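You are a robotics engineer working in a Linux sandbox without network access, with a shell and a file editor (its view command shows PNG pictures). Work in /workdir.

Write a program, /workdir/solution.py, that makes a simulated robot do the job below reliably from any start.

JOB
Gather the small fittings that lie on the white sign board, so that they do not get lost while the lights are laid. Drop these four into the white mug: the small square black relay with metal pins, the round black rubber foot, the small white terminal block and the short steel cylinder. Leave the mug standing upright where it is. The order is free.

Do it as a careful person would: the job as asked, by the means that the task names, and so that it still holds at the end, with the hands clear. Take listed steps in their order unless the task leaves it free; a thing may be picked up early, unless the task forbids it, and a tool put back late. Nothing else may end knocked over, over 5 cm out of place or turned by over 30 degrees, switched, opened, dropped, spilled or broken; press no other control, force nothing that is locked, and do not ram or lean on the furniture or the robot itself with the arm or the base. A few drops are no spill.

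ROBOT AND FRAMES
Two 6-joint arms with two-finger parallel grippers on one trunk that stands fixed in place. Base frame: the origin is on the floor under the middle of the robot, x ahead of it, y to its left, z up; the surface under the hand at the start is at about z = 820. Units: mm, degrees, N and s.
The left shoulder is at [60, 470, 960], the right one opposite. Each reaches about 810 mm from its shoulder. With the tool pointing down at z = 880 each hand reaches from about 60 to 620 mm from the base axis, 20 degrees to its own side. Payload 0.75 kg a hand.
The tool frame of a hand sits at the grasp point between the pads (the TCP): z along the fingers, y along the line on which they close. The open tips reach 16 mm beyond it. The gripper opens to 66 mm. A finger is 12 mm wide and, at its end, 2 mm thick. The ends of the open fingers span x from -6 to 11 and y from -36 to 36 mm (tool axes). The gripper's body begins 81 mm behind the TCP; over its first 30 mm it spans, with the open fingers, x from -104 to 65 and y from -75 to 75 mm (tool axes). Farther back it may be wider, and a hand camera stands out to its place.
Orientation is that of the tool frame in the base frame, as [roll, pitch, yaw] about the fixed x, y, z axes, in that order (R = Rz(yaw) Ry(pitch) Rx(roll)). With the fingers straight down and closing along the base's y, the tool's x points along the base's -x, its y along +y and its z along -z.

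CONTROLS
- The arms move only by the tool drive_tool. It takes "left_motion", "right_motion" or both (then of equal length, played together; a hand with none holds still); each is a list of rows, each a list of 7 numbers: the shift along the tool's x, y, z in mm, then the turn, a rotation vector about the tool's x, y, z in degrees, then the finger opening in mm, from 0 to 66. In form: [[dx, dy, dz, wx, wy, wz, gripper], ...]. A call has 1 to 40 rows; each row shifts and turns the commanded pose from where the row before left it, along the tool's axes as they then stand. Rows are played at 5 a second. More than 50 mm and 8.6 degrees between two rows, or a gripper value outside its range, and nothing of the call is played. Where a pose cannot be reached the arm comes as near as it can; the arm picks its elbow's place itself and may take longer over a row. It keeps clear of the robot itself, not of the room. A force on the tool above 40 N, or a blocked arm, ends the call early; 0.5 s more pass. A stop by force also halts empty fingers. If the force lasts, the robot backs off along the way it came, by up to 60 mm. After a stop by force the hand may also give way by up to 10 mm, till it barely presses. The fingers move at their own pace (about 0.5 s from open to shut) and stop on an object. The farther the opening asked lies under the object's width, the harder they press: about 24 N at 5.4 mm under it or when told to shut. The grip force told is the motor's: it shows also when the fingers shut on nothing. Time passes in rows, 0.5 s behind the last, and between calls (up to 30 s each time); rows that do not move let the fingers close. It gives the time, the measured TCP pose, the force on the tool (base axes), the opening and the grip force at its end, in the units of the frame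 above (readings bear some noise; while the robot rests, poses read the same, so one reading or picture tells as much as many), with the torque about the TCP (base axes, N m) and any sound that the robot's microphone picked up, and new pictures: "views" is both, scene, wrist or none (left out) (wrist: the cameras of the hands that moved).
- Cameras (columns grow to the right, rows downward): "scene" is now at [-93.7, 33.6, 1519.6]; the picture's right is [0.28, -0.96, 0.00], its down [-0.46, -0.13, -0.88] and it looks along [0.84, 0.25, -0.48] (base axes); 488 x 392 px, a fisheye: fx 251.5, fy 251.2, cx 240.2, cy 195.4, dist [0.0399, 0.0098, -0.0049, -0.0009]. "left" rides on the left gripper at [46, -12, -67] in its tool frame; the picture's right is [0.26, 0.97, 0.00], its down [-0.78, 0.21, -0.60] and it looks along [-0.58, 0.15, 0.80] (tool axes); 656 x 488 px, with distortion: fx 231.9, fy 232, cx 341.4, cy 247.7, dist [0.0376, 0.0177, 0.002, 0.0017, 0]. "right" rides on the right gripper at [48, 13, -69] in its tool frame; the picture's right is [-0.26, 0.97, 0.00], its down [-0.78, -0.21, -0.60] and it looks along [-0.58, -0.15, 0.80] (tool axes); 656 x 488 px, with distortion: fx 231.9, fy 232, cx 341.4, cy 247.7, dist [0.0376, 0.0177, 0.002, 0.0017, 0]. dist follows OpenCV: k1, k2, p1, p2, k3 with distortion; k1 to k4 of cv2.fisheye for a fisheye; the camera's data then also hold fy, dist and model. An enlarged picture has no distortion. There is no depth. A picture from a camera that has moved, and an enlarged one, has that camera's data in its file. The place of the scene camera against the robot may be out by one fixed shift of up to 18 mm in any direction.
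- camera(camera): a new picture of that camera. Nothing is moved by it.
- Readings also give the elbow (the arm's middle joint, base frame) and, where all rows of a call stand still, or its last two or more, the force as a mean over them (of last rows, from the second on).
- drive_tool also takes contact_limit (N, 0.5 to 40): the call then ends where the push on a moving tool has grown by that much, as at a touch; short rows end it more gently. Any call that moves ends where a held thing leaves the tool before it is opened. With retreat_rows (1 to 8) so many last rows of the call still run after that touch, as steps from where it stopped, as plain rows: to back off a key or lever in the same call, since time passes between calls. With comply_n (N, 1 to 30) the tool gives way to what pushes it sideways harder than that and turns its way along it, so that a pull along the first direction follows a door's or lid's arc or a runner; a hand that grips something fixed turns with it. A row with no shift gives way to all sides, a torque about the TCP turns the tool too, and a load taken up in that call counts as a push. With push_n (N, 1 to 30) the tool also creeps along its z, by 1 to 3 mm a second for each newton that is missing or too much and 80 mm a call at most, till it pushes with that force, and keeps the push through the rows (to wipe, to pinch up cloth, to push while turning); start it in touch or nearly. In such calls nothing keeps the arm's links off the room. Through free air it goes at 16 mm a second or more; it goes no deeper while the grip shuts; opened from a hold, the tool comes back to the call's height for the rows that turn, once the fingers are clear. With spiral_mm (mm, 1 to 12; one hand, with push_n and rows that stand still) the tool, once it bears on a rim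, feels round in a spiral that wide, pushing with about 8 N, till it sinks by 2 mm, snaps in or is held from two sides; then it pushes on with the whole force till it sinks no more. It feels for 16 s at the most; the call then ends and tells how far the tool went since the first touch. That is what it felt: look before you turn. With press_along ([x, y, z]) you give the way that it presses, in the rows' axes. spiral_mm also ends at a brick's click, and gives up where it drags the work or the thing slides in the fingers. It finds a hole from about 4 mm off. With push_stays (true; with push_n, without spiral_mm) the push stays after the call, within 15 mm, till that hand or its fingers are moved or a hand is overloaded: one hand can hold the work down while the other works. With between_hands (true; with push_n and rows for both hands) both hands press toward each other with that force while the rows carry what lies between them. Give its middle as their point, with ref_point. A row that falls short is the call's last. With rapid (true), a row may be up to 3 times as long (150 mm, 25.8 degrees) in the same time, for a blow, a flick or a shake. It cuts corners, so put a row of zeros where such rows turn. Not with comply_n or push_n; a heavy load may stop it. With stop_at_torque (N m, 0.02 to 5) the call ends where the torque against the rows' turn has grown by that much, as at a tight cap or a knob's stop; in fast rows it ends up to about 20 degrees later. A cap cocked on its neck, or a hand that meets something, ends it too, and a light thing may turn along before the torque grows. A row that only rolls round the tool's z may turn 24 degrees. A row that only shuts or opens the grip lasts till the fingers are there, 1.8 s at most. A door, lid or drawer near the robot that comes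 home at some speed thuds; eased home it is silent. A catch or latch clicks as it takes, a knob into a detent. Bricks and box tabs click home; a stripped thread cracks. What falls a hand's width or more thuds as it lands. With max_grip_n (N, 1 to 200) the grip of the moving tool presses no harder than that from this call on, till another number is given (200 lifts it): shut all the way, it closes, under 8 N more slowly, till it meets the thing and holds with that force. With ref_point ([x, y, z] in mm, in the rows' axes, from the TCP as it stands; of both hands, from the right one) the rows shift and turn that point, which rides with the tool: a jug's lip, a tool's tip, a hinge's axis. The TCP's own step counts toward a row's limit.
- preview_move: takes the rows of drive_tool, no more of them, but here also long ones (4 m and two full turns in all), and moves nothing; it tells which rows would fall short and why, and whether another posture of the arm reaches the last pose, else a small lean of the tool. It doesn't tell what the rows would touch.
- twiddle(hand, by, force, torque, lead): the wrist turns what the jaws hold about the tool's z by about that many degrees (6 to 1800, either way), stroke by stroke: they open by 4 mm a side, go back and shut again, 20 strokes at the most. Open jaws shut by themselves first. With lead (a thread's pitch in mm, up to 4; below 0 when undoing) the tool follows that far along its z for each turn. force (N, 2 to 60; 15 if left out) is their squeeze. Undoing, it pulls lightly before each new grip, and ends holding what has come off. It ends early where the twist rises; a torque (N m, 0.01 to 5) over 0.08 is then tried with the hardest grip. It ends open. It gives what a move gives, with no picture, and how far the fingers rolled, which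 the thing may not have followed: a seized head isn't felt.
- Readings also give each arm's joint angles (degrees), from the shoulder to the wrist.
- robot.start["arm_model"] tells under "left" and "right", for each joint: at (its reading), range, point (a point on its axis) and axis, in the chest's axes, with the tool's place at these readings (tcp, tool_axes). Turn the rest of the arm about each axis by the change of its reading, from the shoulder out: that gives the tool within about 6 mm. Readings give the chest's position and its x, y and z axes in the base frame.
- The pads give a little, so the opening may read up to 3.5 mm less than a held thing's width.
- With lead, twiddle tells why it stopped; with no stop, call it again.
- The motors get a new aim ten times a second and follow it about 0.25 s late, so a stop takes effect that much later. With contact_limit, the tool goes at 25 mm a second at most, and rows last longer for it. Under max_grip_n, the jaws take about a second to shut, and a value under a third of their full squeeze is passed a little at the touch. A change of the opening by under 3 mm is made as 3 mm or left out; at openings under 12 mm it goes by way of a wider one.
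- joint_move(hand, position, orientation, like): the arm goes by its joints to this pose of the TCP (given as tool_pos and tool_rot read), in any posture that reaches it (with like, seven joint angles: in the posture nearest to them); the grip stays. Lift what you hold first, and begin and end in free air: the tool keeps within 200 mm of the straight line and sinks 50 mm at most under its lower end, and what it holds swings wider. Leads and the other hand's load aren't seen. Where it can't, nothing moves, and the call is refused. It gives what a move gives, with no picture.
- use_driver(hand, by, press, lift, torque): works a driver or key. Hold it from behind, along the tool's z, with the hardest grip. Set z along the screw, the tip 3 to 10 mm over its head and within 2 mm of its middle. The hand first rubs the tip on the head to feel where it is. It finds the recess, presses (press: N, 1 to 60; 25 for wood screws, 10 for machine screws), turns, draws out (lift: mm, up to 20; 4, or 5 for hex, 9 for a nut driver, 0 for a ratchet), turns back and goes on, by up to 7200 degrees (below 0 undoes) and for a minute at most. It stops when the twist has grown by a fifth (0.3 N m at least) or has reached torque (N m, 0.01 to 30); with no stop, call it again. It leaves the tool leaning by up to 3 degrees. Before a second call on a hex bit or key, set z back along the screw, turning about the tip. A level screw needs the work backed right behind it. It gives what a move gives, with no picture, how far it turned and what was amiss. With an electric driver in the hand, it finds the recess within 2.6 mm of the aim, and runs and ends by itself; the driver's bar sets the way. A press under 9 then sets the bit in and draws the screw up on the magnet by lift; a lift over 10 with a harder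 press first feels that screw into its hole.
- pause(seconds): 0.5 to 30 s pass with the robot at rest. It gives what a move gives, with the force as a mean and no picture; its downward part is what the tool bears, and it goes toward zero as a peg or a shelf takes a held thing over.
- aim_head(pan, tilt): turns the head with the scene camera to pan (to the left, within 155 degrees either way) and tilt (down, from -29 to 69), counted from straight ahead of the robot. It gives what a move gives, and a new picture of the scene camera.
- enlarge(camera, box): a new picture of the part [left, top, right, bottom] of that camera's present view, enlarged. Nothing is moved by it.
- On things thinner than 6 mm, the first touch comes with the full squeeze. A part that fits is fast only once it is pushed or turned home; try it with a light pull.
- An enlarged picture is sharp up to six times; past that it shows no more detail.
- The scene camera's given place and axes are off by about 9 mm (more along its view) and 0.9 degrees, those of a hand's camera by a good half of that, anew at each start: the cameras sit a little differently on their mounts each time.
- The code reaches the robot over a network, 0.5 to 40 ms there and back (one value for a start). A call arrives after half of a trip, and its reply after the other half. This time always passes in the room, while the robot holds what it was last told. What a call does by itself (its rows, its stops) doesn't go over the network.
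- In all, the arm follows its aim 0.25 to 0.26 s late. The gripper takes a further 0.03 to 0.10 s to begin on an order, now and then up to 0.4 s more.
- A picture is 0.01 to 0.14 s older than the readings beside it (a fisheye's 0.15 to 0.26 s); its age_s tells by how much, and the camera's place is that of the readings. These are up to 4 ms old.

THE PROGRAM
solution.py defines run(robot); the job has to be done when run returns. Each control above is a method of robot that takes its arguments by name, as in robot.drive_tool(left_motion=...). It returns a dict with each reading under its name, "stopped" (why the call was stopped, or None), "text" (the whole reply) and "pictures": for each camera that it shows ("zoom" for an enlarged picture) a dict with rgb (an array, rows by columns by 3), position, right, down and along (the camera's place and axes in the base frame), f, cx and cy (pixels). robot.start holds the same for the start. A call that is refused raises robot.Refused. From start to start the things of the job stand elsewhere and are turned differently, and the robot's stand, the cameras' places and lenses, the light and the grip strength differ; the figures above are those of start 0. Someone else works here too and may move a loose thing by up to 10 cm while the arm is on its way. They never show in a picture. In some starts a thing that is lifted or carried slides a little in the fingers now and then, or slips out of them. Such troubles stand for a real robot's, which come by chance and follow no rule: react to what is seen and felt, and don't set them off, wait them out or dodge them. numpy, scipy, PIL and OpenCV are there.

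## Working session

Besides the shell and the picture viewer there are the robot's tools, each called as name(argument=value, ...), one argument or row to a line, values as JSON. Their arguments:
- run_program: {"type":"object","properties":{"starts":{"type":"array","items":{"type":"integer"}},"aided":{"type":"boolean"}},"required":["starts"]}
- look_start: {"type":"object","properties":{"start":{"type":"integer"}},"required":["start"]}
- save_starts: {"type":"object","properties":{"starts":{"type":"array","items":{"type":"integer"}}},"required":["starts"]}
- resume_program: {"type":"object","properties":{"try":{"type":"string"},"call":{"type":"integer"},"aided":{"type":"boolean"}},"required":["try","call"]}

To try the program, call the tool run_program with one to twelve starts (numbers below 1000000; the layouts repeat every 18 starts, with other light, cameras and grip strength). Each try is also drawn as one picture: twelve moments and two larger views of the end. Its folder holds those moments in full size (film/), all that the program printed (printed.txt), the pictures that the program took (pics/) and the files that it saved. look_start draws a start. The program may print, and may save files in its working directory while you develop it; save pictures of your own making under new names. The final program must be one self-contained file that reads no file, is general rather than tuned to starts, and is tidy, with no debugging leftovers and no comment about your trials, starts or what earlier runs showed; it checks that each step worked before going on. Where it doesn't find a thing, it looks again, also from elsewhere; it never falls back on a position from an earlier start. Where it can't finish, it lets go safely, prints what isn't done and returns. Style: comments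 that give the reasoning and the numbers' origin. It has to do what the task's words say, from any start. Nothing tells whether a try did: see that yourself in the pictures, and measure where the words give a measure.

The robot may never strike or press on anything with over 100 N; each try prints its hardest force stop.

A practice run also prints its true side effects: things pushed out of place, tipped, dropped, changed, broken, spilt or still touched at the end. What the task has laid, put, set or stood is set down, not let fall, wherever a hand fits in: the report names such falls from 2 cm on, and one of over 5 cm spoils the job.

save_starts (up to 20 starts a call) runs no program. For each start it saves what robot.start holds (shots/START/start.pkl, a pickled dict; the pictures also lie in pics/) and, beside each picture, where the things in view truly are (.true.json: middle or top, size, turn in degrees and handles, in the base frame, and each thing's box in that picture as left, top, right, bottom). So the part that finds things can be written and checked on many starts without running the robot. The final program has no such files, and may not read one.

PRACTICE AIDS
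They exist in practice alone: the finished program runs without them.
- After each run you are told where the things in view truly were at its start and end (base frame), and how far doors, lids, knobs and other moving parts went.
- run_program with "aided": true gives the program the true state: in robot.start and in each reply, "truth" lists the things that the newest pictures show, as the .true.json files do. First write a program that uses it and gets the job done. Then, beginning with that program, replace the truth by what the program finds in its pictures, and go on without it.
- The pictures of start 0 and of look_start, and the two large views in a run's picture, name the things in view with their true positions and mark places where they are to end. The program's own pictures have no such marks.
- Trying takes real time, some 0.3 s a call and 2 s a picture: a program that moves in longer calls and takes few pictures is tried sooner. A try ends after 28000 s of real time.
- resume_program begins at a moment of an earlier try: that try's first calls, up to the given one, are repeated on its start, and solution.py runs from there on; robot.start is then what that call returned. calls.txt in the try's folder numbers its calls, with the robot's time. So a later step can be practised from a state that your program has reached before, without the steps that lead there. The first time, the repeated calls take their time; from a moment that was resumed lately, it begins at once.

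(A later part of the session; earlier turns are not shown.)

run_program(
  starts=[0,19,22,5,24,12,32,15],
  aided=true,
)

```text
start 0: the program ran to its end; ended at 144 s after 119 calls; force stops 0; side effects: none; picture: runs/006_start0/film.png
truly, at the start (base frame, mm): mug middle [511.0, 77.0, 867.0], turned -179.0 degrees; terminal block middle [666.0, -114.0, 826.0], turned 51.0 degrees; steel sign standoff middle [483.0, 11.0, 829.0], turned -32.0 degrees; curled blue liner scrap middle [405.0, -369.0, 834.0], its own corners [[438.0, -442.0, 837.0], [435.0, -339.0, 829.0], [439.0, -337.0, 827.0], [438.0, -437.0, 837.0]], 66% lying open
truly, at the end (base frame, mm): small black relay middle [530.0, 82.0, 831.0], turned -127.0 degrees; mug middle [511.0, 78.0, 867.0], turned -179.0 degrees; terminal block middle [607.0, -63.0, 826.0], turned 38.0 degrees; steel sign standoff middle [551.0, 76.0, 839.0], turned -77.0 degrees; curled blue liner scrap middle [405.0, -369.0, 834.0], its own corners [[438.0, -442.0, 837.0], [435.0, -339.0, 829.0], [439.0, -337.0, 827.0], [438.0, -437.0, 837.0]], 66% lying open; self-adhesive light strip middle [533.0, -340.0, 829.0], its own corners [[502.0, -345.0, 821.0], [881.0, -205.0, 823.0], [881.0, -205.0, 829.0], [500.0, -350.0, 821.0]], 98% lying open; blue backing liner middle [535.0, -340.0, 829.0], its own corners [[462.0, -329.0, 826.0], [880.0, -204.0, 823.0], [880.0, -204.0, 829.0], [461.0, -333.0, 822.0]], 99% lying open
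truly, parts that move: black smartphone side button slides from 0 (shut) to 1 (open) mm: -0 at the start, -0 to -0 on the way, -0 at the end
left n [64, 121, 59, 106, 148] off [ 0.1 -0.1  0.2 -0.6 -1.6 -0.2] mount [  4.2  -3.4 -15.1]
right n [96, 112, 57, 130, 208] off [ 0.8  0.4  0.  -3.3  0.3 -0.4] mount [-6.5 -2.8 -0.5]
head [-0.4 -0.3 -0.9 10.   1.7  4.4] res [0.3 0.2 0.4 0.2 0.5 1.2 0.6 1.5 0.4 0.7] 105
drop [(922, 20), None]
k relay [(15, 52, 1.5), None]  miss [-0.7 -0.5  2. ] tip 0.5 [8.8, -6.5, 11.0]  width 17.9 17.9
  drop miss [-1.1  2.3 -4.2] 17.9
 bumper [(10, 52, 0.3), None]  miss [-1.  -0.6  1.9] tip 0.3 [3.9, -1.7, 9.8]  width 16.7 16.7
  drop miss [ 1.7 -0.3  0.5] 16.7
l block [None, (40, 52, 8.6)]  miss [ 1.5 -0.6  3.7] tip 3.6 [1.1, 0.3, 5.2]  width 16.0 16.0
  fell {'centre': [607.0, -63.0, 826.0], 'size': [20.0, 17.0, 12.0], 'yaw': 38.0, 'tilt': 0}
tandoff [(35, 38, 8.9), (25, 52, 1.3)]  miss [-0.4  0.9  0.5] tip 4.5 [3.2, -6.2, 5.3]  width 17.9 17.9
  drop miss [-0.1  1.2 -0.8] 17.9
time 288

start 19: the program ran to its end; ended at 148 s after 119 calls; force stops 0; side effects: none; picture: runs/006_start19/film.png
truly, at the start (base frame, mm): small black relay middle [432.0, 57.0, 824.0], turned 118.0 degrees; mug middle [462.0, -37.0, 867.0], turned -144.0 degrees; terminal block middle [567.0, -164.0, 826.0], turned 116.0 degrees; rubber bumper middle [674.0, 175.0, 824.0], turned -22.0 degrees; steel sign standoff middle [461.0, -228.0, 829.0], turned 101.0 degrees; curled blue liner scrap middle [405.0, -419.0, 834.0], its own corners [[438.0, -492.0, 837.0], [435.0, -389.0, 829.0], [439.0, -387.0, 827.0], [438.0, -487.0, 837.0]], 66% lying open
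truly, at the end (base frame, mm): small black relay middle [474.0, -31.0, 831.0], turned 135.0 degrees; mug middle [462.0, -37.0, 867.0], turned -144.0 degrees; steel sign standoff middle [452.0, -239.0, 829.0], turned 89.0 degrees; curled blue liner scrap middle [405.0, -419.0, 834.0], its own corners [[438.0, -492.0, 837.0], [435.0, -389.0, 829.0], [439.0, -387.0, 827.0], [438.0, -487.0, 837.0]], 66% lying open; self-adhesive light strip middle [533.0, -390.0, 829.0], its own corners [[502.0, -395.0, 821.0], [881.0, -255.0, 823.0], [881.0, -255.0, 829.0], [500.0, -400.0, 821.0]], 98% lying open; blue backing liner middle [535.0, -390.0, 829.0], its own corners [[462.0, -379.0, 826.0], [880.0, -254.0, 823.0], [880.0, -254.0, 829.0], [461.0, -383.0, 822.0]], 99% lying open
truly, parts that move: black smartphone side button slides from 0 (shut) to 1 (open) mm: -0 at the start, -0 to -0 on the way, -0 at the end
left n [91, 95, 52, 74, 99] off [ 0.3  0.3  0.1 -0.  -1.1 -5.2] mount [ 1.3 -0.7  8.1]
right n [66, 113, 34, 70, 213] off [-1.4 -0.1  0.3  1.9  3.7 -2.6] mount [ 1.6 -2.2  0.2]
head [ 0.5 -0.6 -0.5 -8.   0.9  1.3] res [0.8 0.5 0.7 0.3 0.6 0.7 0.4 0.8 0.5 0.4] 102
drop [(925, 32), (918, 20)]
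k relay [(35, 52, 10.8), (40, 52, 11.9)]  miss [-0.3 -0.9  2.3] tip 0.9 [2.0, 4.6, 4.9]  width 18.0 18.0
  drop miss [-0.6  0.  -1.2] 18.0
 bumper [(35, 52, 3.9), None]  miss [-0.6 -0.4  0.5] tip -1.0 [4.3, -1.3, 6.7]  width 15.7 15.7
   STOP drive_tool stopped in row 6 (left hand): the held thing left the tool; the commanded pose is now the measured one
SETBACK the left arm stopped: stopped in row 6 (left hand): the held thing left the tool; the commanded pose is now the measured one
l block [None, (15, 52, 0.5)]  miss [0.1 0.4 2.6] tip 2.6 [6.6, 2.8, 5.7]  width 18.8 18.8
  drop miss [ 0.  -1.7 -0. ] 18.8
tandoff [None, (0, 52, 0.0)]  miss [-0.4  0.7 -0. ] tip 3.9 [4.4, 1.2, 6.2]  width 0.0 0.0
  drop miss [-0.3 -1.3 -1.2] 0.0
time 273

start 22: the program ran to its end; ended at 146 s after 124 calls; force stops 0; side effects: none; picture: runs/006_start22/film.png
truly, at the start (base frame, mm): small black relay middle [516.0, 255.0, 825.0], turned -150.0 degrees; mug middle [596.0, 165.0, 867.0], turned 93.0 degrees; terminal block middle [514.0, 18.0, 826.0], turned -5.0 degrees; steel sign standoff middle [607.0, -17.0, 829.0], turned -94.0 degrees; curled blue liner scrap middle [455.0, -369.0, 834.0], its own corners [[488.0, -442.0, 837.0], [485.0, -339.0, 829.0], [489.0, -337.0, 827.0], [488.0, -437.0, 837.0]], 66% lying open
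truly, at the end (base frame, mm): small black relay middle [597.0, 149.0, 831.0], turned -54.0 degrees; mug middle [596.0, 165.0, 867.0], turned 93.0 degrees; terminal block middle [582.0, 162.0, 837.0], turned 109.0 degrees; rubber bumper middle [598.0, 144.0, 840.0], turned -169.0 degrees; steel sign standoff middle [538.0, -84.0, 829.0], turned -103.0 degrees; curled blue liner scrap middle [455.0, -369.0, 834.0], its own corners [[488.0, -442.0, 837.0], [485.0, -339.0, 829.0], [489.0, -337.0, 827.0], [488.0, -437.0, 837.0]], 66% lying open; self-adhesive light strip middle [583.0, -340.0, 829.0], its own corners [[552.0, -345.0, 821.0], [931.0, -205.0, 823.0], [931.0, -205.0, 829.0], [550.0, -350.0, 821.0]], 98% lying open; blue backing liner middle [585.0, -340.0, 829.0], its own corners [[512.0, -329.0, 826.0], [930.0, -204.0, 823.0], [930.0, -204.0, 829.0], [511.0, -333.0, 822.0]], 99% lying open
truly, parts that move: black smartphone side button slides from 0 (shut) to 1 (open) mm: -0 at the start, -0 to -0 on the way, -0 at the end
left n [96, 79, 47, 128, 161] off [-0.3  0.2 -0.2  3.6  0.2 -0.8] mount [-3.4 -1.  -7.5]
right n [80, 100, 69, 158, 189] off [ 1.3 -0.2  0.7 -2.6 -2.5  2.3] mount [-0.4 -1.6 -3.5]
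head [ 0.8 -0.7  0.5 14.3 -9.3 -2.8] res [0.7 0.5 0.5 0.2 0.5 0.4 0.4 1.  0.3 0.6] 102
drop [(921, 28), None]
k relay [(15, 52, 0.6), None]  miss [-3.6 -0.1 -0.1] tip -1.7 [0.6, 0.6, 7.5]  width 17.9 17.9
  drop miss [ 0.6 -0.2 -1.1] 17.9
 bumper [(30, 38, 9.2), (40, 52, 8.8)]  miss [-0.7  1.8  0.3] tip -1.2 [3.4, -7.2, 12.6]  width 16.0 16.0
  drop miss [ 0.3 -1.3 -3.2] 16.0
l block [(30, 52, 2.8), (35, 52, 5.2)]  miss [ 0.9 -0.5  1.7] tip 1.6 [2.3, -3.8, 6.1]  width 15.7 15.7
  drop miss [-1.2 -0.2 -2.1] 15.7
tandoff [None, (40, 52, 7.7)]  miss [0.3 1.2 1.3] tip 5.4 [7.5, 5.8, 5.1]  width 17.6 17.6
  fell {'centre': [538.0, -84.0, 829.0], 'size': [19.0, 19.0, 19.0], 'yaw': -103.0, 'tilt': 0}
time 275

start 5: the program ran to its end; ended at 145 s after 125 calls; force stops 0; side effects: none; picture: runs/006_start5/film.png
truly, at the start (base frame, mm): small black relay middle [522.0, 87.0, 824.0], turned -147.0 degrees; mug middle [534.0, -125.0, 867.0], turned -9.0 degrees; terminal block middle [440.0, -71.0, 826.0], turned -160.0 degrees; rubber bumper middle [447.0, 42.0, 824.0], turned -23.0 degrees; steel sign standoff middle [397.0, -113.0, 829.0], turned 156.0 degrees; curled blue liner scrap middle [405.0, -419.0, 834.0], its own corners [[438.0, -492.0, 837.0], [435.0, -389.0, 829.0], [439.0, -387.0, 827.0], [438.0, -487.0, 837.0]], 66% lying open; self-adhesive light strip middle [534.0, -390.0, 829.0], its own corners [[502.0, -395.0, 821.0], [881.0, -255.0, 823.0], [881.0, -255.0, 829.0], [501.0, -399.0, 821.0]], 98% lying open; blue backing liner middle [535.0, -390.0, 829.0], its own corners [[462.0, -379.0, 826.0], [880.0, -254.0, 823.0], [880.0, -254.0, 829.0], [461.0, -383.0, 822.0]], 99% lying open
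truly, at the end (base frame, mm): small black relay middle [523.0, 87.0, 824.0], turned -145.0 degrees; mug middle [534.0, -125.0, 867.0], turned -9.0 degrees; terminal block middle [500.0, -129.0, 833.0], turned 44.0 degrees; rubber bumper middle [517.0, -117.0, 831.0], turned -50.0 degrees; steel sign standoff middle [518.0, -116.0, 845.0], turned 164.0 degrees; curled blue liner scrap middle [405.0, -419.0, 834.0], its own corners [[438.0, -492.0, 837.0], [435.0, -389.0, 829.0], [439.0, -387.0, 827.0], [438.0, -487.0, 837.0]], 66% lying open; self-adhesive light strip middle [534.0, -390.0, 829.0], its own corners [[502.0, -395.0, 821.0], [881.0, -255.0, 823.0], [881.0, -255.0, 829.0], [501.0, -399.0, 821.0]], 98% lying open; blue backing liner middle [535.0, -390.0, 829.0], its own corners [[462.0, -379.0, 826.0], [880.0, -254.0, 823.0], [880.0, -254.0, 829.0], [461.0, -383.0, 822.0]], 99% lying open
truly, parts that move: black smartphone side button slides from 0 (shut) to 1 (open) mm: -0 at the start, -0 to -0 on the way, -0 at the end
left n [108, 74, 40, 126, 131] off [ 0.5  0.4 -0.3  0.2 -1.6 -1.9] mount [-12.2   3.1   4.2]
right n [79, 120, 58, 136, 221] off [ 0.4 -0.1  0.4 -2.1 -1.1  0.2] mount [-3.9  3.   5.5]
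head [-0.2 -0.6  0.4  1.2  2.9 22.7] res [0.6 0.6 1.4 0.2 0.5 0.3 0.4 1.2 0.5 0.6] 102
drop [None, (910, 12)]
k relay [(15, 52, 0.5), None]  miss [0.3 0.5 1.9] tip 0.4 [4.2, -2.3, 6.5]  width 18.0 18.0
  fell {'centre': [523.0, 87.0, 824.0], 'size': [19.0, 24.0, 9.0], 'yaw': -145.0, 'tilt': 0}
 bumper [(10, 52, 0.2), (25, 52, 1.3)]  miss [ 0.3 -0.8  2.2] tip 0.7 [3.4, 2.3, 7.7]  width 16.8 16.8
  drop miss [ -1.1   0.1 -10.1] 16.5
l block [(30, 52, 2.4), (30, 52, 2.4)]  miss [0.3 1.9 0.7] tip 0.6 [0.7, 3.9, 7.1]  width 15.9 15.9
  drop miss [ 0.6  0.9 -0.1] 15.9
tandoff [(35, 52, 2.9), (15, 52, 0.5)]  miss [ 0.  -0.4 -0.9] tip 3.1 [1.5, 3.1, 5.1]  width 17.7 17.7
  drop miss [-1.5  0.5 -2.3] 17.7
time 284

start 24: the program ran to its end; ended at 159 s after 128 calls; force stops 0; side effects: none; picture: runs/006_start24/film.png
truly, at the start (base frame, mm): small black relay middle [505.0, 265.0, 824.0], turned 95.0 degrees; mug middle [473.0, 111.0, 867.0], turned -16.0 degrees; terminal block middle [427.0, -74.0, 826.0], turned -65.0 degrees; steel sign standoff middle [389.0, -66.0, 829.0], turned -175.0 degrees; curled blue liner scrap middle [405.0, -319.0, 834.0], its own corners [[438.0, -392.0, 837.0], [435.0, -289.0, 829.0], [439.0, -287.0, 827.0], [438.0, -387.0, 837.0]], 66% lying open; self-adhesive light strip middle [533.0, -290.0, 829.0], its own corners [[502.0, -295.0, 821.0], [881.0, -155.0, 823.0], [881.0, -155.0, 829.0], [500.0, -300.0, 821.0]], 98% lying open; blue backing liner middle [535.0, -290.0, 829.0], its own corners [[462.0, -279.0, 826.0], [880.0, -154.0, 823.0], [880.0, -154.0, 829.0], [461.0, -283.0, 822.0]], 99% lying open
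truly, at the end (base frame, mm): small black relay middle [454.0, 118.0, 831.0], turned 55.0 degrees; mug middle [472.0, 112.0, 867.0], turned -13.0 degrees; terminal block middle [460.0, 139.0, 833.0], turned -14.0 degrees; rubber bumper middle [435.0, 135.0, 836.0], turned 97.0 degrees; steel sign standoff middle [441.0, 102.0, 837.0], turned 52.0 degrees; curled blue liner scrap middle [405.0, -319.0, 834.0], its own corners [[438.0, -392.0, 837.0], [435.0, -289.0, 829.0], [439.0, -287.0, 827.0], [438.0, -387.0, 837.0]], 66% lying open; self-adhesive light strip middle [533.0, -290.0, 829.0], its own corners [[502.0, -295.0, 821.0], [881.0, -155.0, 823.0], [881.0, -155.0, 829.0], [500.0, -300.0, 821.0]], 98% lying open; blue backing liner middle [535.0, -290.0, 829.0], its own corners [[462.0, -279.0, 826.0], [880.0, -154.0, 823.0], [880.0, -154.0, 829.0], [461.0, -283.0, 822.0]], 99% lying open
truly, parts that move: black smartphone side button slides from 0 (shut) to 1 (open) mm: -0 at the start, -0 to -0 on the way, -0 at the end
left n [89, 112, 48, 55, 118] off [ 0.1  0.1 -0.2  2.  -1.  -2.2] mount [-1.7 -0.5  0. ]
right n [81, 101, 61, 102, 152] off [ 0.2  0.4  0.  -2.   1.1  0.4] mount [-3.8 -5.  -0.5]
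head [-0.2  0.6  0.2  2.3  4.6 18.1] res [0.3 0.3 0.3 0.4 0.5 1.1 0.4 1.2 0.4 0.6] 106
drop [(911, 0), (924, 40)]
k relay [(0, 52, 0.1), None]  miss [-0.7 -0.7  1.3] tip -0.2 [6.8, -3.4, 12.9]  width 17.8 17.8
  drop miss [0.4 1.1 2.5] 17.8
 bumper [(35, 52, 13.2), None]  miss [0.8 0.2 3.5] tip 2.0 [6.4, -0.6, 7.5]  width 15.1 15.1
  drop miss [ 0.3  0.3 -1.8] 14.2
l block [(25, 52, 11.7), (0, 52, 0.2)]  miss [-1.2 -0.8 -1. ] tip -1.1 [5.5, 5.7, 6.4]  width 18.7 18.7
  drop miss [1.2 0.9 9.1] 18.7
tandoff [(20, 52, 1.2), (0, 52, 0.0)]  miss [-0.2  0.1 -2.2] tip 1.7 [1.9, -3.4, 5.3]  width 17.5 17.5
  drop miss [ 0.  -0.1  0.5] 17.5
time 312

start 12: the program ran to its end; ended at 159 s after 134 calls; force stops 0; side effects: none; picture: runs/006_start12/film.png
truly, at the start (base frame, mm): small black relay middle [464.0, 118.0, 824.0], turned 34.0 degrees; mug middle [483.0, 8.0, 867.0], turned 4.0 degrees; terminal block middle [504.0, -71.0, 826.0], turned 91.0 degrees; rubber bumper middle [606.0, 260.0, 824.0], turned 37.0 degrees; steel sign standoff middle [409.0, 95.0, 829.0], turned 141.0 degrees; curled blue liner scrap middle [405.0, -369.0, 834.0], its own corners [[438.0, -442.0, 837.0], [435.0, -339.0, 829.0], [439.0, -337.0, 827.0], [438.0, -437.0, 837.0]], 66% lying open; self-adhesive light strip middle [533.0, -340.0, 829.0], its own corners [[502.0, -345.0, 821.0], [881.0, -205.0, 823.0], [881.0, -205.0, 829.0], [500.0, -350.0, 821.0]], 98% lying open; blue backing liner middle [535.0, -340.0, 829.0], its own corners [[462.0, -329.0, 826.0], [880.0, -204.0, 823.0], [880.0, -204.0, 829.0], [461.0, -333.0, 822.0]], 99% lying open
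truly, at the end (base frame, mm): small black relay middle [471.0, 14.0, 831.0], turned 42.0 degrees; mug middle [483.0, 9.0, 867.0], turned 4.0 degrees; terminal block middle [453.0, -10.0, 833.0], turned 19.0 degrees; rubber bumper middle [480.0, 25.0, 843.0], turned 52.0 degrees; steel sign standoff middle [442.0, 8.0, 837.0], turned 49.0 degrees; curled blue liner scrap middle [405.0, -369.0, 834.0], its own corners [[438.0, -442.0, 837.0], [435.0, -339.0, 829.0], [439.0, -337.0, 827.0], [438.0, -437.0, 837.0]], 66% lying open; self-adhesive light strip middle [533.0, -340.0, 829.0], its own corners [[502.0, -345.0, 821.0], [881.0, -205.0, 823.0], [881.0, -205.0, 829.0], [500.0, -350.0, 821.0]], 98% lying open; blue backing liner middle [535.0, -340.0, 829.0], its own corners [[462.0, -329.0, 826.0], [880.0, -204.0, 823.0], [880.0, -204.0, 829.0], [461.0, -333.0, 822.0]], 99% lying open
truly, parts that move: black smartphone side button slides from 0 (shut) to 1 (open) mm: -0 at the start, -0 to -0 on the way, -0 at the end
left n [57, 117, 56, 68, 113] off [-1.1 -0.1  0.   3.5 -2.3  1.6] mount [1.2 0.9 5.7]
right n [90, 115, 36, 91, 205] off [-1.  -0.3  0.6 -0.3  2.9  5.8] mount [-6.6 -1.7  6.3]
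head [-1.5 -0.7 -2.3 -5.8 -3.4  5.6] res [0.9 0.5 0.3 0.3 0.7 0.6 0.6 2.6 0.6 0.6] 108
drop [(922, 20), (926, 24)]
k relay [(20, 52, 0.8), None]  miss [ 0.6 -1.   0.8] tip -0.7 [3.7, -0.7, 9.9]  width 18.0 18.0
  drop miss [-1.1 -1.3 -1.1] 18.0
 bumper [(10, 52, 0.2), None]  miss [1.4 1.9 0.8] tip -0.8 [4.9, -2.8, 9.4]  width 16.1 16.1
  drop miss [ 0.2  1.7 -4.4] 15.8
l block [None, (25, 52, 1.5)]  miss [0.2 1.3 1.5] tip 1.4 [7.9, 3.9, 9.3]  width 15.8 15.8
  drop miss [-0.   0.  -1.6] 15.8
tandoff [(15, 52, 0.7), (40, 52, 7.8)]  miss [-0.7 -0.2 -0.3] tip 3.7 [0.3, -0.8, 6.8]  width 17.4 17.4
  drop miss [-0.9 -1.9  1.9] 17.4
time 309

start 32: the program ran to its end; ended at 152 s after 122 calls; force stops 1, the hardest at 53 N; side effects: none; picture: runs/006_start32/film.png
truly, at the start (base frame, mm): small black relay middle [398.0, 231.0, 825.0], turned 26.0 degrees; mug middle [492.0, 66.0, 867.0], turned 71.0 degrees; terminal block middle [461.0, -37.0, 826.0], turned -134.0 degrees; rubber bumper middle [570.0, 223.0, 824.0], turned 36.0 degrees; steel sign standoff middle [455.0, -87.0, 829.0], turned -107.0 degrees; curled blue liner scrap middle [405.0, -319.0, 834.0], its own corners [[438.0, -392.0, 837.0], [435.0, -289.0, 829.0], [439.0, -287.0, 827.0], [438.0, -387.0, 837.0]], 66% lying open; self-adhesive light strip middle [534.0, -290.0, 829.0], its own corners [[502.0, -295.0, 821.0], [881.0, -155.0, 823.0], [881.0, -155.0, 829.0], [501.0, -299.0, 821.0]], 98% lying open; blue backing liner middle [535.0, -290.0, 829.0], its own corners [[462.0, -279.0, 826.0], [880.0, -154.0, 823.0], [880.0, -154.0, 829.0], [461.0, -283.0, 822.0]], 99% lying open
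truly, at the end (base frame, mm): small black relay middle [407.0, 239.0, 825.0], turned 36.0 degrees; mug middle [492.0, 66.0, 867.0], turned 71.0 degrees; terminal block middle [506.0, 62.0, 837.0], turned -101.0 degrees; rubber bumper middle [564.0, 223.0, 824.0], turned 26.0 degrees; steel sign standoff middle [489.0, 27.0, 836.0], turned -78.0 degrees; curled blue liner scrap middle [405.0, -319.0, 834.0], its own corners [[438.0, -392.0, 837.0], [435.0, -289.0, 829.0], [439.0, -287.0, 827.0], [438.0, -387.0, 837.0]], 66% lying open; self-adhesive light strip middle [534.0, -290.0, 829.0], its own corners [[502.0, -295.0, 821.0], [881.0, -155.0, 823.0], [881.0, -155.0, 829.0], [501.0, -299.0, 821.0]], 98% lying open; blue backing liner middle [535.0, -290.0, 829.0], its own corners [[462.0, -279.0, 826.0], [880.0, -154.0, 823.0], [880.0, -154.0, 829.0], [461.0, -283.0, 822.0]], 99% lying open
truly, parts that move: black smartphone side button slides from 0 (shut) to 1 (open) mm: -0 at the start, -0 to -0 on the way, -0 at the end
left n [55, 79, 21, 82, 124] off [-1.3 -0.3  0.2  2.7  3.5  2.5] mount [-13.    1.7   5.5]
right n [94, 95, 74, 126, 171] off [ 1.5 -0.1  0.7  0.2 -3.3 -0.8] mount [ 0.1 -2.4  0.7]
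head [-0.3 -1.1  0.9 -3.3 -8.2  1.5] res [1.  0.8 1.3 0.3 0.5 0.8 0.5 1.6 0.4 0.6] 108
drop [(918, 20), (924, 36)]
k relay [(0, 52, 0.1), None]  miss [ 0.6 -1.6  0.9] tip -0.6 [2.8, -0.3, 5.1]   STOP drive_tool stopped in row 3 (left hand): the force on the tool passed its limit at 53 N (the readings are from after the stop); the commanded pose is now the measured one
SETBACK the left arm stopped: stopped in row 3 (left hand): the force on the tool passed its limit at 53 N (the readings are from after the stop); the commanded pose is now the measured one
 bumper [(5, 52, 0.1), None]  miss [ 1.7 -0.3  5.9] tip 4.3 [2.2, -1.8, 4.3]  width 0.0 0.0
  drop miss [ -2.   -0.2 -10.1] 0.0
l block [None, (25, 52, 1.6)]  miss [ 0.5 -2.3 -0.4] tip -0.5 [3.4, 2.3, 6.7]  width 16.0 16.0
  drop miss [0.1 0.7 0.7] 16.0
tandoff [(40, 52, 7.4), (5, 52, 0.1)]  miss [-1.  -1.1  1. ] tip 4.9 [4.4, 2.8, 5.2]  width 17.4 17.4
  drop miss [-0.3 -1.8 -3.4] 17.4
time 283

start 15: the program ran to its end; ended at 141 s after 125 calls; force stops 1, the hardest at 40 N; side effects: none; picture: runs/006_start15/film.png
truly, at the start (base frame, mm): small black relay middle [360.0, 197.0, 824.0], turned 155.0 degrees; mug middle [588.0, 50.0, 867.0], turned 0.0 degrees; terminal block middle [488.0, -6.0, 826.0], turned 10.0 degrees; rubber bumper middle [525.0, 124.0, 824.0], turned -75.0 degrees; curled blue liner scrap middle [405.0, -369.0, 834.0], its own corners [[438.0, -442.0, 837.0], [435.0, -339.0, 829.0], [439.0, -337.0, 827.0], [438.0, -437.0, 837.0]], 66% lying open
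truly, at the end (base frame, mm): small black relay middle [591.0, 31.0, 839.0], turned -134.0 degrees; mug middle [588.0, 50.0, 867.0], turned 0.0 degrees; rubber bumper middle [572.0, 54.0, 831.0], turned -67.0 degrees; steel sign standoff middle [581.0, 45.0, 844.0], turned 11.0 degrees; curled blue liner scrap middle [405.0, -369.0, 834.0], its own corners [[438.0, -442.0, 837.0], [435.0, -339.0, 829.0], [439.0, -337.0, 827.0], [438.0, -437.0, 837.0]], 66% lying open; self-adhesive light strip middle [533.0, -340.0, 829.0], its own corners [[502.0, -345.0, 821.0], [881.0, -205.0, 823.0], [881.0, -205.0, 829.0], [500.0, -350.0, 821.0]], 98% lying open; blue backing liner middle [535.0, -340.0, 829.0], its own corners [[462.0, -329.0, 826.0], [880.0, -204.0, 823.0], [880.0, -204.0, 829.0], [461.0, -333.0, 822.0]], 99% lying open
truly, parts that move: black smartphone side button slides from 0 (shut) to 1 (open) mm: -0 at the start, -0 to -0 on the way, -0 at the end
left n [96, 97, 39, 101, 144] off [-1.  -0.2  0.2  2.1  1.1  1.3] mount [-9.6  5.5  5.3]
right n [88, 141, 79, 129, 206] off [-1.  -0.5  1.   3.6  0.5 -1.1] mount [ 6.2  0.3 -4.1]
head [ -0.8  -0.3   0.3 -21.3   3.3  10.5] res [0.7 0.7 1.1 0.4 0.5 1.  0.4 1.3 0.4 0.7] 104
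drop [(925, 32), None]
k relay [(0, 52, 0.4), None]  miss [-0.5  2.  -0.8] tip -2.3 [4.9, -2.5, 10.7]  width 18.0 18.0
  drop miss [0.8 0.5 1.5] 18.0
 bumper [(25, 52, 1.3), None]  miss [ 0.5 -0.4  0. ] tip -1.6 [4.3, -2.5, 9.2]  width 16.7 16.7
  drop miss [ -2.7  -0.2 -11.9] 16.7
l block [(35, 52, 5.7), (30, 52, 2.0)]  miss [-0.5 -0.2 -1.4] tip -1.5 [2.5, -5.5, 5.3]  width 16.1 16.1
   STOP drive_tool stopped in row 2 (left hand): the force on the tool passed its limit at 40 N (the readings are from after the stop); the commanded pose is now the measured one
SETBACK the left arm stopped: stopped in row 2 (left hand): the force on the tool passed its limit at 40 N (the readings are from after the stop); the commanded pose is now the measured one
tandoff [(15, 52, 0.6), (35, 52, 2.8)]  miss [ 1.9 -0.6  1. ] tip 4.9 [3.5, -5.3, 6.4]  width 17.7 17.7
  drop miss [-0.5  0.2 -2. ] 17.7
time 283
```

```bash
cd /workdir; ls; ls src dev runs; wc -l src/*.py dev/*.py; cat src/a_base.py
```

```text
dev
pics
runs
shots
solution.py
src
start0
dev:
ana.py
ba.py
ds.py
exp3.py
exp4.py
explib.py
kin.py
layouts.py
mont.py
reg.py
t_arm.py
tips.py
tips2.py
wrap.py

runs:
002_start2
003_start3
003_start7
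004_start2
005_start4
006_start0
006_start12
006_start15
006_start19
006_start22
006_start24
006_start32
006_start5

src:
a_base.py
b_arm.py
c_cal.py
e_plan.py
  183 src/a_base.py
  253 src/b_arm.py
  155 src/c_cal.py
  128 src/e_plan.py
   36 dev/ana.py
   60 dev/ba.py
   12 dev/ds.py
   63 dev/exp3.py
   18 dev/exp4.py
   48 dev/explib.py
   32 dev/kin.py
   17 dev/layouts.py
   15 dev/mont.py
   49 dev/reg.py
   11 dev/t_arm.py
   16 dev/tips.py
   35 dev/tips2.py
   19 dev/wrap.py
 1150 total
"""Gather four small fittings from the sign board and drop them into the mug.

The head camera maps the board from enlarged pictures.  Both arms are then
calibrated against that map, because their readings are degrees off.  Each
fitting is looked at again from close by, picked with a grasp that keeps the
hand clear of the mug, and let go inside the mug's mouth.  A fitting that only
the arm far from the mug can reach is first set down where the other arm can
take it.  Lengths are in mm and angles in degrees, in the base frame.
"""
from dataclasses import dataclass, replace

import cv2
import numpy as np
from scipy.ndimage import map_coordinates
from scipy.optimize import least_squares
from scipy.spatial.transform import Rotation

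BOARD_Z = 820.0
UP = np.array([0.0, 0.0, 1.0])

# The mug, as measured: 78 across, 95 high, a 4 mm wall, and a handle 13 wide
# that ends 77 from the axis.
MUG_RADIUS, MUG_WALL, RIM_Z = 39.0, 4.0, BOARD_Z + 95.0
HANDLE_REACH, HANDLE_HALF_WIDTH = 77.0, 6.5

# A finger's pad in the tool frame.  Its end lies 16 beyond the TCP and, as the
# hand cameras show it, runs from x = -3.7 to 6.3; its two long edges spread by
# 0.18 and 0.30 mm, and the finger thickens by 0.33 mm, for each mm farther back.
TIP_Z, TIP_X, PAD_SPREAD, FINGER_TAPER = 16.0, (-3.7, 6.3), (-0.18, 0.30), 0.33
WIDE_OPEN = 66.0


class Setback(Exception):
    """A step did not go as planned; the job goes on after a fresh look."""


# ---------------------------------------------------------------- geometry

def turn(vector):
    """The matrix of a rotation vector."""
    return cv2.Rodrigues(np.radians(np.asarray(vector, float)))[0]


def heading(angle):
    """The level unit vector at this angle from the base's x."""
    return np.array([np.cos(np.radians(angle)), np.sin(np.radians(angle)), 0.0])


def bearing(vector):
    return np.degrees(np.arctan2(vector[1], vector[0]))


def wrap(angle, period=360.0):
    return (angle + period / 2) % period - period / 2


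def angle_between(u, v):
    return np.degrees(np.arccos(np.clip(u @ v / np.sqrt((u @ u) * (v @ v)), -1, 1)))


def angle_about(axis, u, v):
    """The turn about a unit axis that brings u nearest to v."""
    return np.degrees(np.arctan2(np.linalg.det([axis, u, v]), u @ v - (axis @ u) * (axis @ v)))


def tool_axes(pose):
    """The tool's axes at a pose [x, y, z, yaw, lean].

    The fingers close along a level line.  They point down, leaning by `lean`
    toward the heading `yaw`; the hand camera is on the side away from it.
    """
    return turn(UP * pose[3]) @ turn([0, -pose[4], 0]) @ np.diag([-1.0, 1.0, -1.0])


def raised(pose, z):
    return np.array([pose[0], pose[1], z, pose[3], pose[4]])


@dataclass
class Patch:
    """A rectangle of the board as a picture: rows run along x, columns along y."""
    low: np.ndarray
    high: np.ndarray
    step: float

    @classmethod
    def around(cls, xy, half, step):
        return cls(np.asarray(xy[:2]) - half, np.asarray(xy[:2]) + half, step)

    def points(self, z=BOARD_Z):
        x, y = np.meshgrid(*(np.arange(a, b, self.step) for a, b in zip(self.low, self.high)),
                           indexing="ij")
        return np.stack([x, y, np.full_like(x, z)], -1)

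    def place(self, cell):
        return self.low + np.asarray(cell) * self.step

    def cell(self, points):
        return (np.asarray(points)[..., :2] - self.low) / self.step


# What the arms reach of the board in front of the robot, with a margin.
WORK_AREA = Patch(np.array([220.0, -420.0]), np.array([830.0, 480.0]), 1.0)


@dataclass
class View:
    """A picture with its camera's place and axes (columns: right, down, along)."""
    picture: dict
    position: np.ndarray
    axes: np.ndarray

    @classmethod
    def as_read(cls, picture):
        axes = np.column_stack([picture[k] for k in ("right", "down", "along")])
        return cls(picture, np.array(picture["position"], float), axes)

    def corrected(self, error):
        """This view with its camera turned by error[:3] and shifted by error[3:]."""
        return View(self.picture, self.position + error[3:], turn(error[:3]) @ self.axes)

    def rays(self, points):
        """Lines of sight to points, as (right, down) per unit of depth."""
        local = (points - self.position) @ self.axes
        return local[..., :2] / np.maximum(local[..., 2:], 1e-3)

    def meet(self, rays, z=BOARD_Z):
        """Where lines of sight meet the level plane at z."""
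        way = rays @ self.axes[:, :2].T + self.axes[:, 2]
        return self.position + way * (z - self.position[2]) / way[..., 2:]

    def pixels(self, points):
        """Columns and rows of points in the picture, by OpenCV's lens models."""
        p = self.picture
        u, v = np.moveaxis(np.clip(self.rays(points), -3, 3), -1, 0)
        r2 = u * u + v * v + 1e-12
        if p.get("model") == "fisheye":
            t = np.arctan(np.sqrt(r2))
            scale = t * np.polyval(np.r_[p["dist"][::-1], 1], t * t) / np.sqrt(r2)
            u, v = u * scale, v * scale
        elif "dist" in p:
            k1, k2, p1, p2, k3 = p["dist"]
            scale = np.polyval([k3, k2, k1, 1], r2)
            u, v = (u * scale + 2 * p1 * u * v + p2 * (r2 + 2 * u * u),
                    v * scale + 2 * p2 * u * v + p1 * (r2 + 2 * v * v))
        return np.stack([p["f"] * u + p["cx"], p.get("fy", p["f"]) * v + p["cy"]], -1)

    def sample(self, points):
        """The colours at a 2-D array of points, and which of these are in the picture."""
        rgb = self.picture["rgb"]
        at = self.pixels(points).astype(np.float32)
        inside = ((at > 1) & (at < np.array(rgb.shape[1::-1]) - 2)).all(-1)
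        return cv2.remap(rgb, at, None, cv2.INTER_CUBIC, borderMode=cv2.BORDER_REPLICATE), inside

    def box_round(self, points):
        """The box of this picture that `enlarge` needs to show these points."""
        size = np.array(self.picture["rgb"].shape[1::-1])
        at = self.pixels(points).reshape(-1, 2)
        # Enlarging by more than six times adds no detail, so a box is never smaller.
        half = np.clip((at.max(0) - at.min(0)) / 2, size / 12, size / 2)
        middle = np.clip((at.max(0) + at.min(0)) / 2, half, size - half)
        return [int(round(v)) for v in np.r_[middle - half, middle + half]]


def box_corners(xy, half, top=BOARD_Z):
    """The corners of a square box that stands on the board."""
    return np.array([[xy[0] + a, xy[1] + b, z] for a in (-half, half) for b in (-half, half)
                     for z in (BOARD_Z, top)])


def grey(rgb):
    return cv2.cvtColor(rgb, cv2.COLOR_RGB2GRAY)


def blur(image, sigma):
    return cv2.GaussianBlur(image, (0, 0), sigma)


def disc(diameter):
    size = int(round(diameter)) | 1
    return cv2.getStructuringElement(cv2.MORPH_ELLIPSE, (size, size))
```

```bash
cd /workdir; cat src/b_arm.py
```

```text
# -------------------------------------------------------------------- arms

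class Arm:
    """One arm: kinematics, calibration and precise motion despite joint friction."""

    JOINTS = [0, 1, 3, 4, 5, 6]     # the third of the seven readings is no joint
    # From shoulder to wrist the straight arm measures 606.  Close to that, the
    # joints' friction reads as some 40 N on the tool and would stop a move.
    MAX_STRETCH = 590.0
    # At this height the whole hand passes 45 mm or more over the mug's rim.
    TRAVEL_Z = RIM_Z + 65.0

    def __init__(self, robot, side):
        self.robot, self.side = robot, side
        start, model = robot.start, robot.start["arm_model"][side]
        chest, frame = np.array(start["chest position"]), np.array(start["chest axes"])
        self.at = np.array(model["at"])[self.JOINTS]
        self.limits = np.array(model["range"])[self.JOINTS]
        self.pivots = np.array(model["point"])[self.JOINTS] @ frame + chest
        self.spins = np.array(model["axis"])[self.JOINTS] @ frame
        self.spins /= np.linalg.norm(self.spins, axis=1, keepdims=True)
        self.tcp = np.array(model["tcp"]) @ frame + chest
        self.axes = Rotation.from_matrix((np.array(model["tool_axes"]) @ frame).T).as_matrix()
        self.shoulder = self.pivots[1]
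        self.hand_length = np.linalg.norm(self.tcp - self.pivots[4])
        # Parked beside its shoulder, the arm hides nothing of the work area from the head.
        self.park_pose = np.array([330.0, self.shoulder[1] * 1.08, 1060.0, 0.0, 0.0])

        self.offsets = np.zeros(6)      # true joint angles less the readings
        position, axes = self._read(start)
        self.lens = View.as_read(start["pictures"][side])
        self.told_mount = (axes.T @ (self.lens.position - position), axes.T @ self.lens.axes)
        self.mount = self.told_mount    # the camera's place and axes in the tool frame

        # How far the command must lead each joint that turns forward (+1) or
        # back (-1).  These first values are typical; every move refines them.
        self.lead = {1: np.array([0.15, 0.0, 0.2, 0.15, 0.5, 0.3]),
                     -1: np.array([-0.15, -2.2, -1.3, -0.15, -0.4, -0.3])}
        self.sense = np.ones(6)
        self.command = None             # commanded joint angles, None while unknown
        self.goal = None
        self.opening = WIDE_OPEN

    def forward(self, angles):
        """The TCP and the tool's axes at these joint angles."""
        position, axes = self.tcp, self.axes
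        for pivot, spin, by in zip(self.pivots[::-1], self.spins[::-1], (angles - self.at)[::-1]):
            rotation = turn(spin * by)
            position, axes = pivot + rotation @ (position - pivot), rotation @ axes
        return position, axes

    def inverse(self, position, axes):
        """The joint angles, elbow up and wrist bent down, that give a tool pose."""
        spins, elbow, wrist0 = self.spins, self.pivots[2], self.pivots[4]
        wrist = position + axes @ self.axes.T @ (wrist0 - self.tcp) - self.shoulder
        upper, fore = elbow - self.shoulder, wrist0 - elbow
        a, b = np.linalg.norm(upper), np.linalg.norm(fore)
        bend = np.degrees(np.arccos(np.clip((wrist @ wrist - a * a - b * b) / (2 * a * b), -1, 1)))
        by = np.zeros(6)
        by[0] = angle_about(spins[0], wrist0 - self.shoulder, wrist)
        by[2] = bend - angle_between(upper, fore)
        by[1] = angle_about(spins[1], upper + turn(spins[2] * by[2]) @ fore,
                            turn(-spins[0] * by[0]) @ wrist)
        rest = (turn(spins[0] * by[0]) @ turn(spins[1] * by[1]) @ turn(spins[2] * by[2])).T \
            @ axes @ self.axes.T
        fingers = self.axes[:, 2]
        by[4] = angle_between(fore, rest @ fingers) - angle_between(fore, fingers)
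        by[3] = angle_about(spins[3], turn(spins[4] * by[4]) @ fingers, rest @ fingers)
        rest = (turn(spins[3] * by[3]) @ turn(spins[4] * by[4])).T @ rest
        by[5] = angle_about(spins[5], self.axes[:, 0], rest @ self.axes[:, 0])
        return wrap(self.at + by)

    def outward(self, xy):
        """The heading from the shoulder to a place."""
        return bearing(np.asarray(xy[:2]) - self.shoulder[:2])

    def wrist(self, pose):
        return pose[:3] - self.hand_length * tool_axes(pose)[:, 2]

    def stretch(self, pose):
        return np.linalg.norm(self.wrist(pose) - self.shoulder)

    def within_reach(self, pose):
        """The pose, drawn level toward the shoulder as far as the arm's length asks."""
        out = self.wrist(pose) - self.shoulder
        level = np.hypot(out[0], out[1])
        excess = max(0.0, level - np.sqrt(self.MAX_STRETCH ** 2 - out[2] ** 2))
        return pose - np.r_[out[:2] / level * excess, 0, 0, 0]

    def is_comfortable(self, pose):
        """Whether the joints hold a pose well inside their ranges, the wrist not straight."""
        angles = self.inverse(pose[:3], tool_axes(pose))
        return bool(angles[4] > 20 and abs(angles[3]) < 80 and (angles > self.limits[:, 0] + 8).all()
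                    and (angles < self.limits[:, 1] - 8).all())

    def true_pose(self):
        return self.forward(self.angles + self.offsets)

    def angles_of(self, picture):
        """The joint readings at which a picture of the hand camera was taken."""
        told = View.as_read(picture)
        axes = told.axes @ self.told_mount[1].T
        return self.inverse(told.position - axes @ self.told_mount[0], axes)

    def view(self, picture, angles=None):
        """A picture of the hand camera with the camera's true place."""
        angles = self.angles_of(picture) if angles is None else angles
        position, axes = self.forward(angles + self.offsets)
        return View(picture, position + axes @ self.mount[0], axes @ self.mount[1])

    def look(self):
        return self.view(self.robot.camera(camera=self.side)["pictures"][self.side])

    def look_at(self, points):
        """An enlarged view of these points."""
        box = self.view(self.lens.picture, self.angles).box_round(points)
        return self.view(self.robot.enlarge(camera=self.side, box=box)["pictures"]["zoom"])

    def _read(self, reply):
        position = np.array(reply[self.side + "_tool_pos"])
        axes = Rotation.from_euler("xyz", reply[self.side + "_tool_rot"], degrees=True).as_matrix()
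        self.angles = self.inverse(position, axes)      # finer than the rounded joint readings
        self.width = reply[self.side + "_width"]
        return position, axes

    def _synchronise(self):
        """Make the commanded pose known: rows are relative to it, and a stop changes it."""
        self.sense = np.array([1, -1, -1, 1, 1, 1])     # the shoulder and elbow bear the arm
        self.command = self.angles + self._leads() / 2
        position, axes = self.forward(self.command)
        self._read(self.robot.joint_move(
            hand=self.side, position=position.tolist(), like=np.insert(self.command, 2, 0).tolist(),
            orientation=Rotation.from_matrix(axes).as_euler("xyz", degrees=True).tolist()))
        position, axes = self.true_pose()
        outward = self.outward(position)
        yaw = outward + wrap(bearing(axes[:, 1]) - 90 - outward)
        self.goal = np.r_[position, yaw, np.degrees(np.arcsin(axes[:, 2] @ heading(yaw)))]

    def _leads(self):
        return np.where(self.sense > 0, self.lead[1], self.lead[-1])

    def _rows_to(self, command):
        """Rows from the present command to a new one, each within drive_tool's limits."""
        (p0, r0), (p1, r1) = self.forward(self.command), self.forward(command)
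        spin = Rotation.from_matrix(r0.T @ r1).as_rotvec(degrees=True)
        count = int(max(np.linalg.norm(p1 - p0) / 48, np.linalg.norm(spin) / 8.4)) + 1
        self.command = command
        return [np.r_[(r0 @ turn(spin * i / count)).T @ (p1 - p0) / count, spin / count,
                      self.opening].tolist() for i in range(count)]

    def _play(self, rows):
        for first in range(0, len(rows), 40):
            reply = self.robot.drive_tool(**{self.side + "_motion": rows[first:first + 40]})
            self._read(reply)
            if reply["stopped"]:
                self.command = None
                raise Setback(f"the {self.side} arm stopped: {reply['stopped']}")

    def move(self, *poses, step=30.0, free=True):
        """Go through poses in straight lines, by at most `step` mm a row.

        Each joint sticks until its command leads it by a degree or two, so that
        lead is added in the sense in which the joint has to turn.  A move that
        ends in free air measures the leads anew.
        """
        if self.command is None:
            self._synchronise()
        rows, last = [], self.angles.copy()
        for pose in poses:
            change = pose - self.goal
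            count = int(max(np.linalg.norm(change[:3]) / step, np.abs(change[3:]).max() / 6)) + 1
            for part in np.arange(1, count + 1) / count:
                between = self.within_reach(self.goal + change * part)
                wanted = self.inverse(between[:3], tool_axes(between)) - self.offsets
                turning = np.abs(wanted - last) > 0.1   # less is under 1 mm at the tool
                self.sense = np.where(turning, np.sign(wanted - last), self.sense)
                last = np.where(turning, wanted, last)
                rows += self._rows_to(last + self._leads())
            self.goal = np.array(pose, float)
        self._play(rows + [[0] * 6 + [self.opening]])   # a still row lets the arm come to rest
        if free:
            for sense in (1, -1):
                self.lead[sense] = np.where(self.sense == sense, self.command - self.angles,
                                            self.lead[sense])

    def miss(self):
        """From where the TCP is to where it was sent."""
        return self.within_reach(self.goal)[:3] - self.true_pose()[0]

    def settle(self, tolerance):
        """Repeat the last move until the TCP is this near to its goal."""
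        for _ in range(4):
            if np.linalg.norm(self.miss()) > tolerance:
                self.move(self.goal)

    def grip(self, opening):
        self.opening = float(opening)
        self._play([[0] * 6 + [self.opening]] * 2)

    def rise(self):
        """Straight up to the travel height, if the hand is lower."""
        if self.command is None:
            self._synchronise()
        if self.goal[2] < self.TRAVEL_Z - 1:
            self.move(raised(self.goal, self.TRAVEL_Z), step=15.0)

    def park(self):
        self.rise()
        if not np.allclose(self.goal, self.park_pose):
            self.move(self.park_pose)


class Head:
    """The scene camera, kept in one pose so that one correction holds for all its pictures."""

    def __init__(self, robot):
        self.robot = robot
        self.error = np.zeros(6)
        # The camera sits about 105 behind the base and 665 over the board.
        middle = (WORK_AREA.low + WORK_AREA.high) / 2 + [105, 0]
        reply = robot.aim_head(pan=float(bearing(middle)), tilt=float(bearing([middle[0], 665])))
        self.lens = View.as_read(reply["pictures"]["scene"])

    def look_at(self, points):
        """An enlarged view of these points."""
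        box = self.lens.corrected(self.error).box_round(points)
        return self.view(self.robot.enlarge(camera="scene", box=box)["pictures"]["zoom"])

    def view(self, picture):
        return View.as_read(picture).corrected(self.error)

    def survey(self):
        """Overlapping views of the work area, each enlarged about five times."""
        xs, ys = (np.linspace(a, b, 2 * n + 1)[1::2]
                  for a, b, n in zip(WORK_AREA.low, WORK_AREA.high, (3, 4)))
        return [self.look_at(box_corners((x, y), 135)) for x in xs for y in ys]


def top_view(views, patch, z=BOARD_Z):
    """The plane at z as seen from straight above, and which of it the views cover.

    Overlapping views differ in exposure, so they fade into each other.
    """
    points = patch.points(z)
    total, weights = np.zeros(points.shape, np.float32), np.zeros(points.shape[:2], np.float32)
    for view in views:
        colours, inside = view.sample(points)
        weight = np.minimum(cv2.distanceTransform(inside.astype(np.uint8), cv2.DIST_C, 3), 200) ** 2
        total += colours * weight[..., None]
        weights += weight
    return (total / np.maximum(weights, 1e-6)[..., None]).round().astype(np.uint8), weights > 0
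```

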